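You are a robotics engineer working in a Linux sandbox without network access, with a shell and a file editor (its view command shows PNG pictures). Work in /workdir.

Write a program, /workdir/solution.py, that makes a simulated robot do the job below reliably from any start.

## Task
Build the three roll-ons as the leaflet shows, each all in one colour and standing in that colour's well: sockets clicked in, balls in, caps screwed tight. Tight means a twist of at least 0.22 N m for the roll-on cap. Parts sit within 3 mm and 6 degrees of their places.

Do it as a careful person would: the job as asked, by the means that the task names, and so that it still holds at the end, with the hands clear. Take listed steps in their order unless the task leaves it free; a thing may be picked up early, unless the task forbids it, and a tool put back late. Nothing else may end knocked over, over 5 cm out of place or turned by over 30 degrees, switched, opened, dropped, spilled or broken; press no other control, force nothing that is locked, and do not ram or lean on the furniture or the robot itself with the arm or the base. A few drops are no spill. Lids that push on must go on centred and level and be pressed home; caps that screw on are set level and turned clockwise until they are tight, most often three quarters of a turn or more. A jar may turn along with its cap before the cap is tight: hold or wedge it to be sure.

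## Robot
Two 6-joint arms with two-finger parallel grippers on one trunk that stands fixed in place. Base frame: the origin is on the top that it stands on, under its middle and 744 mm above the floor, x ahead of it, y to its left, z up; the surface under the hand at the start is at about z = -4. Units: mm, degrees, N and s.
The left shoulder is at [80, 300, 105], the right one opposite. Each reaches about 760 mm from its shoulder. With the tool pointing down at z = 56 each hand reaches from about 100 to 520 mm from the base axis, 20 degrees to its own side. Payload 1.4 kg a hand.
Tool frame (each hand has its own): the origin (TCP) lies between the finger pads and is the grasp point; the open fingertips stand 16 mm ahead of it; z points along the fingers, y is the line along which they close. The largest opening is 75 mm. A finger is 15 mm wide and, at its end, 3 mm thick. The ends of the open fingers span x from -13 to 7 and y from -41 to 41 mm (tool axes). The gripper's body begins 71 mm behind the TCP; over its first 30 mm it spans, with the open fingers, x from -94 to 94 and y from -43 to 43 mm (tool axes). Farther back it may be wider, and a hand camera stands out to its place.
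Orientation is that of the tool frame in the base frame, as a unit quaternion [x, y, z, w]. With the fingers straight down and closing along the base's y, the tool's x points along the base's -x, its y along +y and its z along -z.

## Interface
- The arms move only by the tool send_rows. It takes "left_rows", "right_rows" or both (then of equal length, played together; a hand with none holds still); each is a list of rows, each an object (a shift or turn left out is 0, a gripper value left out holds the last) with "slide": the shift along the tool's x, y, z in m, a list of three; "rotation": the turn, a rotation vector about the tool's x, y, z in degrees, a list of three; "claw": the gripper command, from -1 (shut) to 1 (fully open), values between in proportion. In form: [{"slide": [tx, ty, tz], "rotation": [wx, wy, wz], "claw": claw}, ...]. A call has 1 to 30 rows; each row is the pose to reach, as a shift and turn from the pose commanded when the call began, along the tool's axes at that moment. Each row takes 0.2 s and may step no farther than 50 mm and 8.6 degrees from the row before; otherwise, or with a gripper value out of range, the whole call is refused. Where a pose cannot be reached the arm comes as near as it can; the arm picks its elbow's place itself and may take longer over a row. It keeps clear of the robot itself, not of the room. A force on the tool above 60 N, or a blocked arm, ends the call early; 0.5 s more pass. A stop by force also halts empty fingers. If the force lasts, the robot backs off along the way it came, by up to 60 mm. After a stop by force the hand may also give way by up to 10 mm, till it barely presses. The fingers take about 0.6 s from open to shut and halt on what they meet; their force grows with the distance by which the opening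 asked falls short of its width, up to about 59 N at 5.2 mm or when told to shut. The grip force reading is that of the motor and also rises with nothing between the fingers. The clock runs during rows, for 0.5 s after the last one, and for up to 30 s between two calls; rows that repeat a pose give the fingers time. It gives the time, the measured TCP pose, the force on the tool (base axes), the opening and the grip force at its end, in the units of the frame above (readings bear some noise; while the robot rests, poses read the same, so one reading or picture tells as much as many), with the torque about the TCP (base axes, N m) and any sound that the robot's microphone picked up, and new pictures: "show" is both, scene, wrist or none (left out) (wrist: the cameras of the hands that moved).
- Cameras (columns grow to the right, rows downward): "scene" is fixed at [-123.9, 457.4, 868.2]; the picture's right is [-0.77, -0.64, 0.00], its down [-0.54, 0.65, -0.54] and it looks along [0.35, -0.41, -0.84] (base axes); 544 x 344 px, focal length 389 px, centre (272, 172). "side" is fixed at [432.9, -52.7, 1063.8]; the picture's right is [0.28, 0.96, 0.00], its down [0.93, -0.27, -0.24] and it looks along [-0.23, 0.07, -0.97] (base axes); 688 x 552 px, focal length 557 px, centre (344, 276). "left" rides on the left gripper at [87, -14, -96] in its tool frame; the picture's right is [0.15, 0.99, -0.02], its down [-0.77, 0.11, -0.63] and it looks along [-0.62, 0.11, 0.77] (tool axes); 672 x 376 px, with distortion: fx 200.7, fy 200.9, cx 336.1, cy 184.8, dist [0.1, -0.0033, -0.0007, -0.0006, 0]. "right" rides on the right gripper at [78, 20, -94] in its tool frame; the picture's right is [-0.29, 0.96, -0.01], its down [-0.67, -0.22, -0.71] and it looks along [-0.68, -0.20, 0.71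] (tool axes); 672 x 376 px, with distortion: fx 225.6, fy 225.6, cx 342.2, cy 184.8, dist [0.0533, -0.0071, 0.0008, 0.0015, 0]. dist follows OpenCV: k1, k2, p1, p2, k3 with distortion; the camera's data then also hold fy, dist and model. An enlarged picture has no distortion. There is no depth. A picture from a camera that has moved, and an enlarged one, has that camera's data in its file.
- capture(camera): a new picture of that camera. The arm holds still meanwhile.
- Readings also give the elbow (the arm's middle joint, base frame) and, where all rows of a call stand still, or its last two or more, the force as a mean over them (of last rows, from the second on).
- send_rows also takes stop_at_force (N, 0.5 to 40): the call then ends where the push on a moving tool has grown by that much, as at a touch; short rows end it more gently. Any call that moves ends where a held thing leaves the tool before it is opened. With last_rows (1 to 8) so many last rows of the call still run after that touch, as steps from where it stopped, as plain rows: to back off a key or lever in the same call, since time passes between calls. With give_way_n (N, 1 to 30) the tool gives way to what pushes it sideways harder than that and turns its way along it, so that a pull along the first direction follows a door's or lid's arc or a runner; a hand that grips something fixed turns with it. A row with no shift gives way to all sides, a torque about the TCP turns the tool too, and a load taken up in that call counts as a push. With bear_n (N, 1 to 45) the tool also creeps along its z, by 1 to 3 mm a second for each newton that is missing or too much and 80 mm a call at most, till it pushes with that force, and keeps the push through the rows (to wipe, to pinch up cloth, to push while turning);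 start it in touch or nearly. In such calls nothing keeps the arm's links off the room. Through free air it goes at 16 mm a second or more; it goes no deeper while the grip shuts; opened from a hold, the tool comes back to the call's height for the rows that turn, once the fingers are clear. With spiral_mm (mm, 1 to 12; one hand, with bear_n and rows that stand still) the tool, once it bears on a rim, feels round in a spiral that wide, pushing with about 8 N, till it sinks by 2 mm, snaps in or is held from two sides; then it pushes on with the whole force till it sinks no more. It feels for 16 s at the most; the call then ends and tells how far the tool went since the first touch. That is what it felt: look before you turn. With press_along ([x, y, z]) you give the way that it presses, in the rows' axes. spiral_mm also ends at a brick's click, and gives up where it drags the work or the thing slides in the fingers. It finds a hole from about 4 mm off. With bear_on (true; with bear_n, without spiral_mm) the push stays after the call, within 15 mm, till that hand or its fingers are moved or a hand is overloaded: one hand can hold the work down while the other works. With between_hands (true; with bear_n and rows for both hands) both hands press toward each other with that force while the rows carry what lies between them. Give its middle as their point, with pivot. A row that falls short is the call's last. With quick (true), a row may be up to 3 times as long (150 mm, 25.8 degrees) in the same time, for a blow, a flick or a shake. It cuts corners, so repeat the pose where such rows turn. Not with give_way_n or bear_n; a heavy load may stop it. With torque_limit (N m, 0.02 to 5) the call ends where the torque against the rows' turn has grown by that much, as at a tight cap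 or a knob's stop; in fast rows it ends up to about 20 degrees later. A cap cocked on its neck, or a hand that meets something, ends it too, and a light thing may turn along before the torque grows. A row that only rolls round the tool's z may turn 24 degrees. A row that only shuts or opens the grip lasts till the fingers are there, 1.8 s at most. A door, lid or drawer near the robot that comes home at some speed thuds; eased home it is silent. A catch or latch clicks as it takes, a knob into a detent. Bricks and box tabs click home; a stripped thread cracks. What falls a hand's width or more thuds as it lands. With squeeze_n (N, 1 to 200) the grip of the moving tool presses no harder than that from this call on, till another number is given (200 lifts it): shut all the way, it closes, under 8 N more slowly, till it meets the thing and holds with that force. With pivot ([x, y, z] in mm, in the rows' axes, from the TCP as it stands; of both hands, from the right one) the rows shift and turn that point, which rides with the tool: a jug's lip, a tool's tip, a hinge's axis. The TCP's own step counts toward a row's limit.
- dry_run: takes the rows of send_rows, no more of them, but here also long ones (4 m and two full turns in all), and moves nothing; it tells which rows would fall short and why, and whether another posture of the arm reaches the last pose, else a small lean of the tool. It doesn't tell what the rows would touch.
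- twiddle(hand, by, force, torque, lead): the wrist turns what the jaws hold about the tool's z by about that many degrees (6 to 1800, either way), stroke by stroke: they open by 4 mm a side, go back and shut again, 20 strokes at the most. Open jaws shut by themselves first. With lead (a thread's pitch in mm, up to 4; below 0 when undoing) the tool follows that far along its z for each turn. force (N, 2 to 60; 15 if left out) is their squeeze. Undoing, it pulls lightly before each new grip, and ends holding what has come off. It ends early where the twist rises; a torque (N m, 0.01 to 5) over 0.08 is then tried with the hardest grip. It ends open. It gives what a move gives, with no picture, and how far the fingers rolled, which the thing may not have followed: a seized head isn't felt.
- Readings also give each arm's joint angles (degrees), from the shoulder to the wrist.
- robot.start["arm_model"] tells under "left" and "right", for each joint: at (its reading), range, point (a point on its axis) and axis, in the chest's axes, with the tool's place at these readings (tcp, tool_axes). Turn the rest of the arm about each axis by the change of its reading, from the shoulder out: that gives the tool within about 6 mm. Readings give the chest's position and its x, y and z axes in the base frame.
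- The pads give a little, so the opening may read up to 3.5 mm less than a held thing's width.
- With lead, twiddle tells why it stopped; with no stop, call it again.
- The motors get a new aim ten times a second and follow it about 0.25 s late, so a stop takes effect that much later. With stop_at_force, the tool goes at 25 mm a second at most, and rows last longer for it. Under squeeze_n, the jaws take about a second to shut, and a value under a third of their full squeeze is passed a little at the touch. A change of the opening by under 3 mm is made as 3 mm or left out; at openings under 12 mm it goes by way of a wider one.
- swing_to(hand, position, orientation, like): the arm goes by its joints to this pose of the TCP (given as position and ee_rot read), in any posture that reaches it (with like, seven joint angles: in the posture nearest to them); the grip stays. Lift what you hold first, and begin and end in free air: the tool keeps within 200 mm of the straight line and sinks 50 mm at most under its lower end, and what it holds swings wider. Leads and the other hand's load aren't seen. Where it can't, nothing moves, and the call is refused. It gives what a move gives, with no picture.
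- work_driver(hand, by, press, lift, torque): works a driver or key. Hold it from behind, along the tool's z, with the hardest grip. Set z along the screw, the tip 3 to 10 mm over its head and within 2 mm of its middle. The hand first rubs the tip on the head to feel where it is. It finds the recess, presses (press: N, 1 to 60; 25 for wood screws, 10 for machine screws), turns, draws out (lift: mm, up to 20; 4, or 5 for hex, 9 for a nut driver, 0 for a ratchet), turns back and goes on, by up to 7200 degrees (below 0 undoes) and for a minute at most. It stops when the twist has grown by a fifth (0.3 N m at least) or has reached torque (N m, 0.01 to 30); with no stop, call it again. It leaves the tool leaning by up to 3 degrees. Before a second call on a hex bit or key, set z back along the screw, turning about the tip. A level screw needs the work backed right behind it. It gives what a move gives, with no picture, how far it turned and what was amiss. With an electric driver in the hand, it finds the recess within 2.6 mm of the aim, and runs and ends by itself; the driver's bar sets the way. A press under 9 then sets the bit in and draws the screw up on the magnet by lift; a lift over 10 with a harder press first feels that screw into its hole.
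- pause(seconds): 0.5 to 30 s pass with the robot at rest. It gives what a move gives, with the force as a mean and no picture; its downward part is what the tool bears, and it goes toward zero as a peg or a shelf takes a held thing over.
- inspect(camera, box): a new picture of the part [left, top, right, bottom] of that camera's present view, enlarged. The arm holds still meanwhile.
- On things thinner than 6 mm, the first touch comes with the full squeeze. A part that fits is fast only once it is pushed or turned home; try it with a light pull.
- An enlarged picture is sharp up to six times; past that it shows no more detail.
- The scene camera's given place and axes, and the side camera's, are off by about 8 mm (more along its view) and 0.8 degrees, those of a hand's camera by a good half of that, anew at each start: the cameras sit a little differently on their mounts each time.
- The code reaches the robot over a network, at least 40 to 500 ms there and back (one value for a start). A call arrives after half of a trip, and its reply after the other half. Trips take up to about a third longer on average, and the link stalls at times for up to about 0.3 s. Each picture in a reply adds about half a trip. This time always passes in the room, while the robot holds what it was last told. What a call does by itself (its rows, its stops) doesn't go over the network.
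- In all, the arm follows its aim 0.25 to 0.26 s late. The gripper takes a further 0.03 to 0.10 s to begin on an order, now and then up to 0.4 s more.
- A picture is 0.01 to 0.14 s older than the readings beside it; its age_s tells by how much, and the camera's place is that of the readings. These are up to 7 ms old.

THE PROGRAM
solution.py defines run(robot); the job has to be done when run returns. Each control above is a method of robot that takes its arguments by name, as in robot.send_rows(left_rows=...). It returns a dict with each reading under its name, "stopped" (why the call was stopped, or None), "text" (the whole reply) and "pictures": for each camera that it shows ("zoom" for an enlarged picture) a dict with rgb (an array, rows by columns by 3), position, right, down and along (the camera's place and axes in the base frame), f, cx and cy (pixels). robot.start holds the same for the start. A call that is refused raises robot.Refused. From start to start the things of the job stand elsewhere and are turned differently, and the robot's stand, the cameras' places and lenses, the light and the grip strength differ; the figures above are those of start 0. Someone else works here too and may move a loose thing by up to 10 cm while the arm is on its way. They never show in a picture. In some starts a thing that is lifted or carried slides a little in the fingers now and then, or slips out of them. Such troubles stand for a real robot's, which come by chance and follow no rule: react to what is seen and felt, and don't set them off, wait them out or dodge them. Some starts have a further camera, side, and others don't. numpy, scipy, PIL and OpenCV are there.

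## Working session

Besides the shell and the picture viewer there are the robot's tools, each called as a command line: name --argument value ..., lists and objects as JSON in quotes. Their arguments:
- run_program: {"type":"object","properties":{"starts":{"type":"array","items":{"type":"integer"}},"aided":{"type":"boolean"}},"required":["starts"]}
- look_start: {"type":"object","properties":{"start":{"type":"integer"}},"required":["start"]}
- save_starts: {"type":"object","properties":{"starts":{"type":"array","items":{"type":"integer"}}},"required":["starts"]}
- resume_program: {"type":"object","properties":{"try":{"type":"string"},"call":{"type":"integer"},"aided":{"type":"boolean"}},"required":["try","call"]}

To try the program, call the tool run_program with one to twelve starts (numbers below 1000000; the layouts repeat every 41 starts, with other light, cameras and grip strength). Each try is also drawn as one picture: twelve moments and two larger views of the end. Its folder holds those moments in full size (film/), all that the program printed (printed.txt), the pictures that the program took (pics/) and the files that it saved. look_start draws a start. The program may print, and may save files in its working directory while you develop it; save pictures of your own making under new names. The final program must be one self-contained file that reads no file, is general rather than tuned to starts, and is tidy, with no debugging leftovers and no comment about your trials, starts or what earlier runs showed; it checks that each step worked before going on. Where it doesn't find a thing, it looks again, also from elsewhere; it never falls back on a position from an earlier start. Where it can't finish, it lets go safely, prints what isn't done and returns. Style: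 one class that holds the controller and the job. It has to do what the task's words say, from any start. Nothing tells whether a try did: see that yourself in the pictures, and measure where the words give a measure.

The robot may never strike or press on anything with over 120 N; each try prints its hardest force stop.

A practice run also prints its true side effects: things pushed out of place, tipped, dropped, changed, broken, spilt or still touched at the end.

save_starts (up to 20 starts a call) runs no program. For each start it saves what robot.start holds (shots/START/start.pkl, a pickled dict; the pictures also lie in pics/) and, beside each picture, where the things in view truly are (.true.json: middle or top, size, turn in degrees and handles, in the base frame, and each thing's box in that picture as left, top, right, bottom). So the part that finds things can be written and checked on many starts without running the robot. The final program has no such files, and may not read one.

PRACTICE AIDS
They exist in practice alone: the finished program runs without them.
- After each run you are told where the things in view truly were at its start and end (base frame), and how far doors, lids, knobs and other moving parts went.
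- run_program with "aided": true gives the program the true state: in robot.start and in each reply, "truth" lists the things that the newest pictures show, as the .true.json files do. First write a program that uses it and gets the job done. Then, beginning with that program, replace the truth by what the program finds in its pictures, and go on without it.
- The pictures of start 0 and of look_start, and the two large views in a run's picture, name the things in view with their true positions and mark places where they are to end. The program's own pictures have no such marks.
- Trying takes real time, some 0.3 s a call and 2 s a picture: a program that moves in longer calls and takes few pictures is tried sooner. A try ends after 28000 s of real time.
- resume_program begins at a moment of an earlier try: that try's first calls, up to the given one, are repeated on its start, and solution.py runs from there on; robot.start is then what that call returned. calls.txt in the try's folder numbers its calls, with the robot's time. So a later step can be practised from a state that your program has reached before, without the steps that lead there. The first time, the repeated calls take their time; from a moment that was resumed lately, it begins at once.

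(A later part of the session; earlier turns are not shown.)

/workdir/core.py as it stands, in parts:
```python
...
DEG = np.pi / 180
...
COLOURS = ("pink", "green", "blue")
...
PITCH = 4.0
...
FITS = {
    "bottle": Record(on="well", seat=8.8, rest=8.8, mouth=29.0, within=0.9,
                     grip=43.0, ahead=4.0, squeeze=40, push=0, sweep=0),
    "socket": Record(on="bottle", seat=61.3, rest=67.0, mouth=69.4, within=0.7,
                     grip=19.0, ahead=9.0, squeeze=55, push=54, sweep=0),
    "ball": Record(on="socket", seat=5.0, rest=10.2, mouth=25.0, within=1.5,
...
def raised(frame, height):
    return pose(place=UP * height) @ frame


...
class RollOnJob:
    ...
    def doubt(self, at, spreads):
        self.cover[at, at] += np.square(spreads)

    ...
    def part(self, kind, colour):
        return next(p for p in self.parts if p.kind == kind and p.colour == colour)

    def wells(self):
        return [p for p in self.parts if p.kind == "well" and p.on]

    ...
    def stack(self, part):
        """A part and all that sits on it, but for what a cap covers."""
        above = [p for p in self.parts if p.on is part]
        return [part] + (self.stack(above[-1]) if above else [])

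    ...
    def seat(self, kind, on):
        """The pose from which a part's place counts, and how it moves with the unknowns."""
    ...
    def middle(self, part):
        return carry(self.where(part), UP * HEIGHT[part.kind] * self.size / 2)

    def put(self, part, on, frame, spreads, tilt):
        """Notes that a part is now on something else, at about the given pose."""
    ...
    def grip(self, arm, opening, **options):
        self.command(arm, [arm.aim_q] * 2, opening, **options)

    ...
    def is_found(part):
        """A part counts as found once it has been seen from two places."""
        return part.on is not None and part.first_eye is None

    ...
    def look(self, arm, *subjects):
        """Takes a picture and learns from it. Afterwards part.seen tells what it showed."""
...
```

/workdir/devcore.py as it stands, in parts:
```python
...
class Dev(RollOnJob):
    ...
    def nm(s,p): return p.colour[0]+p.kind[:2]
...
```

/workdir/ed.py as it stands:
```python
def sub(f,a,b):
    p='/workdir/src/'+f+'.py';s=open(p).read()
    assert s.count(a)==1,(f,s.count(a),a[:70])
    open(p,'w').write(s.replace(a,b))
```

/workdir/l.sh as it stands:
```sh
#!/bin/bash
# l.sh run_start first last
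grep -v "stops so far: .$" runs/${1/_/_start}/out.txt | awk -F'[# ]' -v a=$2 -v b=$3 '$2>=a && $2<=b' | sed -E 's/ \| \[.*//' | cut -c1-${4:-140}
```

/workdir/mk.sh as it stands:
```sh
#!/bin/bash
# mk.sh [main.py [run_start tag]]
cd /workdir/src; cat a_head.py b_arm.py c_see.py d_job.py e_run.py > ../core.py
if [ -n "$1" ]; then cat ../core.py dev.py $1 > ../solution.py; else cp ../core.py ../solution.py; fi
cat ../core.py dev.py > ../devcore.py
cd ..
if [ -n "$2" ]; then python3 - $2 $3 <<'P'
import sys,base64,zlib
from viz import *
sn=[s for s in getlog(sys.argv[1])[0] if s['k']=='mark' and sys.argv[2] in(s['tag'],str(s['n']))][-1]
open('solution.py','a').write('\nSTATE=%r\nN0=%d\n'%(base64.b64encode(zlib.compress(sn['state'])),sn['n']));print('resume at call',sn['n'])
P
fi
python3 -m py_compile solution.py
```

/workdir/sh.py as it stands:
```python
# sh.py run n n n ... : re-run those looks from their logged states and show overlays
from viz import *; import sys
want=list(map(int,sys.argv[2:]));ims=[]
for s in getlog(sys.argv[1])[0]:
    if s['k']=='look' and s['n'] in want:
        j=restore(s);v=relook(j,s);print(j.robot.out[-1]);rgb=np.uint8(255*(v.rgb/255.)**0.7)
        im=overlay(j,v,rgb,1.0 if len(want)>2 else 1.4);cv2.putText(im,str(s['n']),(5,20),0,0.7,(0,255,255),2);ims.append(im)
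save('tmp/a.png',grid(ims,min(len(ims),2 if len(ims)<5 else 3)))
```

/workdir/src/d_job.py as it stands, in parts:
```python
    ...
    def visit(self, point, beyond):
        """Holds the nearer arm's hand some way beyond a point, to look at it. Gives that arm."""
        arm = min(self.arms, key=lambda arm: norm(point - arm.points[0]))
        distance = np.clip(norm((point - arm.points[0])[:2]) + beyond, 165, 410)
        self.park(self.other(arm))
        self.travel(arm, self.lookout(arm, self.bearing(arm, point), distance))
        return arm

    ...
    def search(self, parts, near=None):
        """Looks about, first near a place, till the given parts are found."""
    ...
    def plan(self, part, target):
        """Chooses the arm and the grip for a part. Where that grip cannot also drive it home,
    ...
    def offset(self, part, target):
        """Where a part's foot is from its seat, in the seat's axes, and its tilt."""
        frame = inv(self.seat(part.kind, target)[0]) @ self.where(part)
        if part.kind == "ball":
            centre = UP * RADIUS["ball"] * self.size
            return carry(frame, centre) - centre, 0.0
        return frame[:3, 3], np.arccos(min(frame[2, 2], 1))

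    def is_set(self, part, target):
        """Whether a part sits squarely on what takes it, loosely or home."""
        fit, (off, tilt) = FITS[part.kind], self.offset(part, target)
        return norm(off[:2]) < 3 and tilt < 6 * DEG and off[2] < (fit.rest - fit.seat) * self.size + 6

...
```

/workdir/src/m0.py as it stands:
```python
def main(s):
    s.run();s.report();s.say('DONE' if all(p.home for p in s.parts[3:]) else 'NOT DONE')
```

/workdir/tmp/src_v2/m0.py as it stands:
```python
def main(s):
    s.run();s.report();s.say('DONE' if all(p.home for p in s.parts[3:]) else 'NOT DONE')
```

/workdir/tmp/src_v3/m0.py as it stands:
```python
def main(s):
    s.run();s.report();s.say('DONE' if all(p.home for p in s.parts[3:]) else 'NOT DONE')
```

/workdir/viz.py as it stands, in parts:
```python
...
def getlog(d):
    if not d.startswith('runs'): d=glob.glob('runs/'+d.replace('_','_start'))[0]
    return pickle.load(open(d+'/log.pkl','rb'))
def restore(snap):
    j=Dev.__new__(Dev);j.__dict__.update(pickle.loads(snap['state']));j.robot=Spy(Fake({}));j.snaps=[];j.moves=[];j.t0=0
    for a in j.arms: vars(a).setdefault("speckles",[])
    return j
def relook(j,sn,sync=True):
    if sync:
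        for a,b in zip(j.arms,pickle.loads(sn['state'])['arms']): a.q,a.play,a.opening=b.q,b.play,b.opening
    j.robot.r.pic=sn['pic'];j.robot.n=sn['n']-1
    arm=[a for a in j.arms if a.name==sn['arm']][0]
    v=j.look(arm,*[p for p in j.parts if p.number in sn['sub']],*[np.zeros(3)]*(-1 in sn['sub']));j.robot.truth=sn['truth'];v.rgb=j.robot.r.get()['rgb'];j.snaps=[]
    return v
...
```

View /workdir/tmp/a.png

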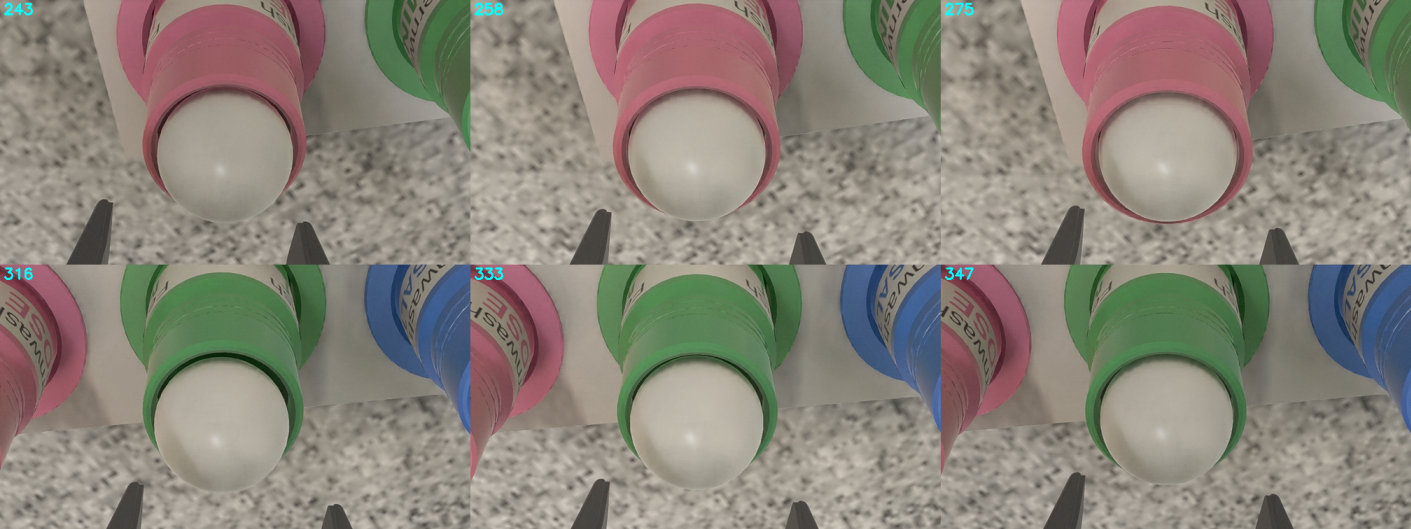

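```bash
cd /workdir && cat > t21.py <<'E'
import glob,re,sys
for d in sorted(glob.glob('runs/'+sys.argv[1]+'*')):
    out=[];last=None
    for l in open(d+'/out.txt'):
        m=re.search(r' s(\d\.\d\d)\d ',l)
        if m: s=m[1]
        if 'plan wba' in l: out.append('|')
        m=re.search(r'bear . \[.* (\S+) ?\] moved \[ ?(\S+) (\S+) (\S+) ?\] w ([12]\d)',l)
        if m: out.append('F%.0f/%.0f'%(float(m[1]),float(m[4])))
        m=re.search(r'^#(\d+).*off wba \[.* (\S+) ?\] tilt 0.0$',l)
        if m and m[1]!=last: out.append(m[2]);last=m[1]
    print(d[14:],s,*out)
E
python3 t21.py 024; grep -n "^239 \|^23[3-9]" runs/024_start0/calls.txt | cut -c1-150
```

```text
0 1.02 | 5.2 F21/-8 5.5 F2/-4 2.7 F0/-4 0.5 | 6.7 F21/-7 7.5 F35/-20 6.2 F20/-8 3.7 F36/-19 0.5 | 4.7 F22/-10 3.2 F36/-24 -0.8
10 0.95 | 6.2 F22/-12 -0.5 | 6.2 F22/-15 -0.8 | 6.5 F20/-13 -0.8
4 0.87 | 5.5 F23/-10 -0.8 | 7.1 F22/-12 -0. | 5.7 F22/-9 5.4 F36/-22 -0.
44 0.87 | | 3.5 F24/-12 -0.8 | 7.5 F21/-12 -0.5 | 5.4 F21/-12 -0.8
52 0.89 | 5.5 F11/-2 4.7 F35/-21 -0.5 | 5.9 F26/-11 6. F37/-23 -0.5 | 7.2 F24/-10 4.2 F40/-20 -0.
6 0.89 | 5.2 F23/-12 -0.3 | 6.2 F22/-12 -0.5 | 6. F22/-12 -0.5
63 0.93 | 4.5 F19/-13 -1. | 5.7 F20/-15 -0.8 | 5.2 F-1/-2 0.2
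67 0.87 | 4.7 F21/-10 -0.8 | -0. | 4. F23/-8 -0.8
7 0.92 | 5. F24/-6 4. F38/-14 -0. | 6.2 F24/-8 5.8 F36/-16 0.2 | 4.2 F22/-9 -0.
70 0.97 | 5.5 F21/-12 -0.8 | 4.7 F23/-11 -0.8 | -0.
80 0.99 | 4.5 F23/-9 -0.8 | 5.5 F22/-11 -0. | 6.5 F24/-14 -0.5
9 0.95 | 4.5 F22/-12 -0.8 | 4.7 F22/-10 -0.5 | 3.5 F21/-10 -0.8
233:233 353.4 s send_rows
234:234 354.4 s send_rows
235:235 354.6 s inspect
236:236 356.2 s send_rows
237:237 357.5 s send_rows
238:238 359.3 s send_rows
239:239 360.6 s send_rows
```

```bash
cd /workdir && export OMP_NUM_THREADS=1 && python3 sh.py 024_52 410 412 413 432 | cut -c1-120; ./l.sh 024_52 439 450 130 | cut -d' ' -f1,3- | grep -v tq; grep -E "^#[0-9]+ [0-9.]+ (left|right) base" runs/024_start52/out.txt | cut -c1-210
```

```text
#410 0 look r f537 pwe UNSEEN pbo UNSEEN pca | [-0.2 -0.1 0.9] s0.895 0.6s
#412 0 look r f362 pwe UNSEEN pbo UNSEEN pca | [-0. -0. 0.8] s0.895 0.4s
#413 0 look r f236 | [0. 0. 0.] s0.895 0.2s
#432 0 look r f236 pwe pbo(9) pca(9) | [-0. -0. 0.2] s0.896 0.3s
#439  loosen pbo held 9.2
#439 look l f455 pbo(9) pca(9) gap1.08
#441  loosen pbo held 9.7
#441 look r f540 pwe gwe pbo(10) gbo gso wba pca(10)
#444 look r f364 pwe pbo pca
#445  grip pbo -1.0
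#446 look r f362 pwe pbo pca gap0.19
#446  off pca [0. 0.1 5.1] tilt 0.1
#449  loosen pbo held 9.0
#449 look l f455 pbo(8) pca(8)
#34 73.9 left base [ 11.9 -15.1 -2.5] [ 0.4 -1.8] off [-0.5 0.5 -1. 3.4 2. -0.8] play*10 [-0.9 -0.7 0.2 0.4 -1.4 -2.7] mount [-3.3 -4.8 3.6] +- [1.2 1.5 1.5] drag*10 [2.5 5.3 6. 5.9 3.5 3.5]
#34 73.9 right base [19.4 5.9 -5.8] [-0.8 -0.4] off [-0.2 -2.1 0.3 2.7 -1.6 -2.9] play*10 [-0.4 -0.7 0.1 0.4 -0.3 -0.3] mount [ 1.8 -0.1 0.9] +- [1.2 1.5 1.4] drag*10 [2.3 5.5 6.2 5.1 4.3 4.5]
#795 1359.6 left base [ 9.8 -8.8 -4.6] [ 0.1 -1. ] off [-0.4 1.1 -1.7 4.3 2.2 -0.7] play*10 [-1.5 -0.5 0.5 -0.1 -0.7 -0.7] mount [-1.9 -2. -2.5] +- [0.5 0.2 0.3] drag*10 [1.8 8.2 4.7 5.9 3.6 3.6]
#795 1359.6 right base [18.3 -4.9 -5.5] [-0.1 -0.4] off [ 0.8 -0.3 -0.6 3. -1.5 -2.9] play*10 [-1.8 -0.3 0. -0.1 -0.5 -0.8] mount [ 2.2 1.6 -1.7] +- [0.5 0.3 0.3] drag*10 [3.1 6.2 7.8 6.7 4.5 4.6]
```

View /workdir/tmp/a.png

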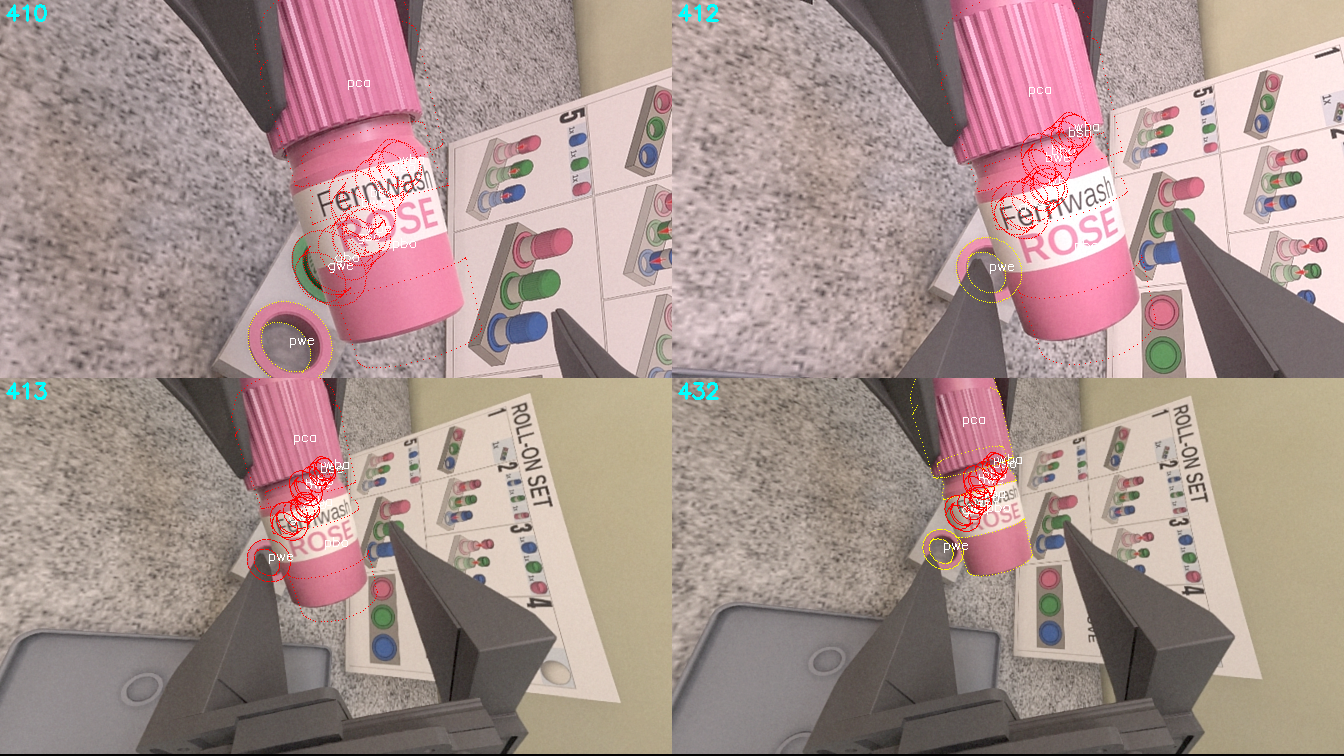

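```bash
cd /workdir && awk -F'[# ]' '$2<=34' runs/024_start52/out.txt | grep -v base | cut -d' ' -f1,3- | cut -c1-150; grep "loosen .we" runs/024_start52/out.txt | cut -d' ' -f1,3- | tr '\n' ' '; echo; for d in runs/024*; do echo -n "${d#runs/024_start}: "; grep "loosen .bo held" $d/out.txt | awk '$NF>2.5{printf "%s ",$NF}'; echo -n " | "; grep "loosen .we" $d/out.txt | awk '{printf "%s ",$NF}'; echo; done
```

```text
#6 look l f221 bbo+ pso+ bso+ pca+ | [-0. -0. -0.] s0.939 1.3s
#8 look l f221 gwe+ bwe+ bbo(23) pso(23) gso+ bso(29) pca(19) gca+ | [ 0. -0.1 -0.2] s0.876 1.3s
#10 look l f221 gwe(6) bwe(6) bbo(6) bso(8) pca(8) | [0.1 0. 0.3] s0.869 0.9s
#12 look l f221 pwe+ gwe(2) bwe(2) bbo(2) bso(4) wba+ wba+ wba+ pca(2) gca(4) | [-0.1 0.3 -0.2] s0.877 0.7s
#14 look l f221 pwe gwe bwe bbo bso | [-0.2 -0. -0.3] s0.874 1.3s
#16 look l f221 gwe bwe bbo pso gso(11) bso | [ 0. -0.4 -0.3] s0.878 0.9s
#18  loosen wba 81.0
#18  loosen wba 72.4
#18 look l f221 bwe gbo+ bbo wba(79) wba(80) wba?84 | [ 0.2 0.1 -0.1] s0.880 0.9s
#21 look r f236 pwe(7) gbo(13) wba?22 wba?208 wba(20) bca+ | [ 0. 0.1 -0.1] s0.883 0.6s
#23  loosen gbo 29.8
#23 look r f236 pwe(5) gwe(5) pbo+ gbo(25) bca(22) | [-0.2 -0.3 -0.4] s0.876 0.7s
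#25 look r f236 pwe(2) gwe(2) pbo?5 gbo(4) wba(10) bca(8) | [-0. -0.1 0.3] s0.872 0.8s
#27 look r f236 pwe(3) gwe(3) bwe(3) pbo(10) gbo(6) wba(4) | [ 0.3 -0.1 -0.3] s0.871 0.6s
#29 look r f236 pwe gwe pbo(2) gbo wba wba wba | [-0. 0. -0.1] s0.872 0.4s
#31 look r f236 pwe gwe pbo gbo wba wba wba bca(7) | [-0. -0.2 -0.2] s0.872 0.5s
#33 look r f236 pwe gwe pbo wba | [ 0.2 -0.1 -0.2] s0.874 0.3s
#34 table -4.3 size 0.874 pwe[395 -21 8] gwe[425 43 8] bwe[456 107 8] pbo[ 403 -195 31] gbo[ 374 -273 32] bbo[407 304 30] pso[334 469 11] gso[326 386 
#34 MARK pbo real 68 cpu 12
#34 plan pbo right 59.0 [0. 0.] lean 0 
#175  loosen gwe 3.5 
0:  | 4.2 
10:  | 
4:  | 
44:  | 
52: 9.0 9.2 9.7 9.0 5.5 5.0 4.3 2.8  | 3.5 
6:  | 
63:  | 3.7 
67:  | 11.0 
7: 2.7 4.8 2.7  | 
70: 2.7  | 
80:  | 
9: 3.6  | 
```

```bash
cd /workdir && for d in runs/023* runs/024*; do echo -n "${d#runs/02?_start}: "; awk '/ grip /{g=NR} /loosen ... held/{if($NF>2.4 && NR>g+1)printf "%s %s:%s  ",$1,$4,$NF}' $d/out.txt | cut -c1-150; echo; done | grep -v "^$" | grep "#"; grep -il "thud\|slipped" runs/02[2-4]*/out.txt
```

```text
11: #473 gca:3.9  #679 bca:2.7  #681 bca:6.9  #693 bca:4.1  #701 bca:3.5  #711 bca:3.4  
21: #381 pbo:7.4  #401 pbo:3.5  #445 pbo:2.7  
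22: #564 pbo:2.7  
26: #486 gca:3.8  #488 gca:3.6  #490 gca:6.1  
28: #265 wba:8.2  #270 wba:6.8  #335 pbo:4.0  
29: #428 gca:5.9  
3: #554 bca:4.2  #608 bca:18.8  #612 bca:3.3  #614 bca:3.5  #630 bca:5.9  #634 bca:4.7  #651 bca:4.1  #653 bca:2.8  #661 bca:3.0  #675 bca:2.9  #679 bca:
37: #697 bbo:4.5  
44: #259 wba:3.7  
52: #432 pbo:9.0  #439 pbo:9.2  #441 pbo:9.7  #449 pbo:9.0  #496 pbo:5.5  #576 gbo:5.0  #633 gbo:4.3  #766 bbo:2.8  
6: #512 bca:3.6  
7: #398 pbo:2.7  #519 gbo:2.5  #588 bbo:4.8  #650 bbo:2.7  
9: #520 bca:4.4  
```

```bash
cd /workdir && export OMP_NUM_THREADS=1 && cat > e2.py <<'E'
from ed import sub
sub('a_head','''# For each part: what takes it; the height of its foot there when home, when loosely set and when
# just clear, and how well it must be centred; the height at which it is gripped, how far ahead of
# the TCP that is, and the squeeze; the hardest push and the turn that it gets in that grip.''',
'''# For each part: what takes it; the height of its foot there when home, when loosely set and when
# just clear; how well it must be centred, and how much too high it may look when home; the height
# at which it is gripped, how far ahead of the TCP that is, and the squeeze; the hardest push and
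# the turn that it gets in that grip.''')
sub('a_head','mouth=29.0, within=0.9,','mouth=29.0, within=0.9, proud=2.4,')
sub('a_head','within=0.7,','within=0.7, proud=1.8,')
sub('a_head','within=1.5,','within=1.5, proud=1.5,')
sub('a_head','mouth=87.0, within=0.9,','mouth=87.0, within=0.9, proud=0.9,')
sub('d_job','self.offset(part, part.on)[0][2] < 2.4:','self.offset(part, part.on)[0][2] < FITS[part.kind].proud:')
sub('d_job','if tight and left < 80 * DEG:','if tight and left / (2 * np.pi) * PITCH < FITS["cap"].proud:')
sub('d_job','((8, 17, 26), (12, 26, 36, 45))','((9, 19, 29), (12, 26, 37, 46), (15, 35, 48, 56))')
sub('d_job','''        self.look(helper, *self.stack(bottle))
''','''        self.doubt(helper.base_at, (3, 3, 2, 0.4 * DEG, 0.4 * DEG, 0))
        self.look(helper, *self.stack(bottle))
''')
sub('c_see','for reach in [near] + [10] * int(near < 7):','for reach in [near] + [near + 8] * int(near < 14):')
sub('c_see','(far < 520)','(far < FAR[0])')
sub('a_head','PITCH = 4.0\n','PITCH = 4.0\nFAR = [520]\n')
E
python3 e2.py; ./mk.sh m0.py; cat > t22.py <<'E'
# replay surveys
from viz import *; import sys,devcore
devcore.FAR[0]=int(sys.argv[1])
for d in sorted(glob.glob('runs/02[34]*')):
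    S=getlog(d)[0];L=[s for s in S if s['k']=='look'][:14];j=restore(L[0]);e=restore(S[-1])
    for s in L: relook(j,s)
    f=lambda j:j.state[j.arms[0].base_at[:3]]-j.state[j.arms[1].base_at[:3]]
    print(d[14:],'%.0f'%norm(f(j)-f(e)),'%.1f'%(100*(j.size-e.size)),'L%d'%sum('loosen' in l for l in j.robot.out),*[j.nm(p)+'?'*bool(p.on) for p in j.parts if not j.is_found(p)],end=' | ')
E
(python3 t22.py 520 > tmp/w.txt & python3 t22.py 400 > tmp/z.txt; wait); cat tmp/w.txt; echo; echo; cat tmp/z.txt
```

```text
1 6 -0.7 L1 | 11 7 -0.8 L1 | 19 2 0.0 L0 bca | 2 7 -0.0 L0 pbo? wba wba | 21 11 -0.2 L0 | 22 12 -0.4 L0 | 26 4 -0.6 L0 | 28 6 -0.3 L1 | 29 6 -0.4 L1 pso gso? bca? | 3 3 -0.5 L0 | 37 6 0.1 L0 pbo | 39 2 -0.1 L0 | 0 10 -1.0 L2 | 10 4 -0.9 L0 | 4 5 -0.7 L0 | 44 8 -0.4 L2 | 52 17 -2.3 L3 | 6 4 -0.3 L0 | 63 2 -0.8 L0 | 67 3 -0.5 L1 | 7 2 -0.1 L1 | 70 4 -0.1 L1 pso gso? bca? | 80 3 -0.6 L1 | 9 4 -0.5 L2 wba? | 

1 6 -0.7 L1 | 11 6 -0.9 L1 | 19 2 -0.1 L0 bca | 2 6 -0.1 L0 pbo? wba | 21 10 -0.3 L0 | 22 13 -0.4 L0 | 26 7 -0.7 L0 | 28 5 -0.3 L1 | 29 5 -0.3 L1 pso gso? bca | 3 3 -0.6 L0 | 37 9 -0.0 L0 pbo | 39 3 -0.0 L0 | 0 8 -0.8 L1 | 10 4 -0.9 L0 | 4 6 -1.0 L0 | 44 9 -0.4 L2 | 52 9 -0.9 L1 | 6 5 -0.3 L0 | 63 4 -1.0 L0 | 67 6 -0.4 L1 | 7 3 -0.1 L1 | 70 4 0.0 L1 gbo pso gso? bca | 80 3 -0.5 L1 | 9 5 -0.5 L2 wba? | 
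```

```bash
cd /workdir && export OMP_NUM_THREADS=1 && cat > e3.py <<'E'
from ed import sub
sub('c_see','(far < FAR[0])','(far < 420)')
sub('a_head','FAR = [520]\n','')
sub('d_job','''        """Gives up the place of an unseen part, or that of the lowest unseen part under it."""
        while part.on in self.parts and not part.on.seen:
            part = part.on
''','''        """Gives up the place of an unseen part, or that of the lowest unseen part under it.
        A well cannot have moved alone, but its bottle can."""
        while part.on in self.parts and not part.on.seen:
            part = part.on
        if part.kind == "well" and sum(well.seen for well in self.wells()) == 2:
            part = self.stack(part)[:2][-1]
''')
sub('d_job','''        return norm(off[:2]) < 3 and tilt < 6 * DEG and off[2] < (fit.rest - fit.seat) * self.size + 6
''','''        return (norm(off[:2]) < 3 and tilt < 6 * DEG
                and -4 < off[2] < (fit.rest - fit.seat) * self.size + 6)
''')
sub('d_job','''        fit = FITS[part.kind]
        rest = (fit.rest - fit.seat) * self.size
        if part.kind == "cap" and not part.plan.loose:
''','''        fit, self.heard = FITS[part.kind], ""
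        if part.kind == "cap" and not part.plan.loose:
''')
sub('d_job','''            rest *= "snap" not in self.heard
        play = 0.5 if part.kind == "cap" else 2
        self.put(part, target, raised(self.seat(part.kind, target)[0], rest), (play, play, 4),
                 2 * play)
''','''        self.put_on(part, target, "snap" in self.heard)
''')
sub('b_arm','''    # ---- Kinematics ----
''','''    def put_on(self, part, target, sunk=False):
        """Notes that a part now rests on what takes it, or has sunk into it."""
        fit, play = FITS[part.kind], 0.5 if part.kind == "cap" else 2
        height = 0 if sunk else (fit.rest - fit.seat) * self.size
        self.put(part, target, raised(self.seat(part.kind, target)[0], height), (play, play, 4),
                 2 * play)

    # ---- Kinematics ----
''')
sub('d_job','''    def lose(self, part):
''','''    def find(self, part, target=None):
        """Finds a lost part, which may have come down on what takes it."""
        if not part.on and target and part.last_place is not None and norm(
                (part.last_place - self.middle(target))[:2]) < 45:
            self.put_on(part, target)
            self.look(self.visit(self.middle(part), 40), target, *self.stack(part))
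            if not (part.seen and self.is_set(part, target)):
                part.on = None
        self.search([part], part.last_place)

    def lose(self, part):
''')
sub('d_job','''        for needed in [self.part("well", any_colour) for any_colour in COLOURS] + [bottle, part]:
            if not self.is_found(needed):
                self.search([needed], needed.last_place)
''','''        for any_colour in COLOURS:
            self.find(self.part("well", any_colour))
        self.find(bottle, self.part("well", colour))
        self.find(part, target)
''')
E
python3 e3.py; ./mk.sh m0.py; echo ok
```

```text
ok
```

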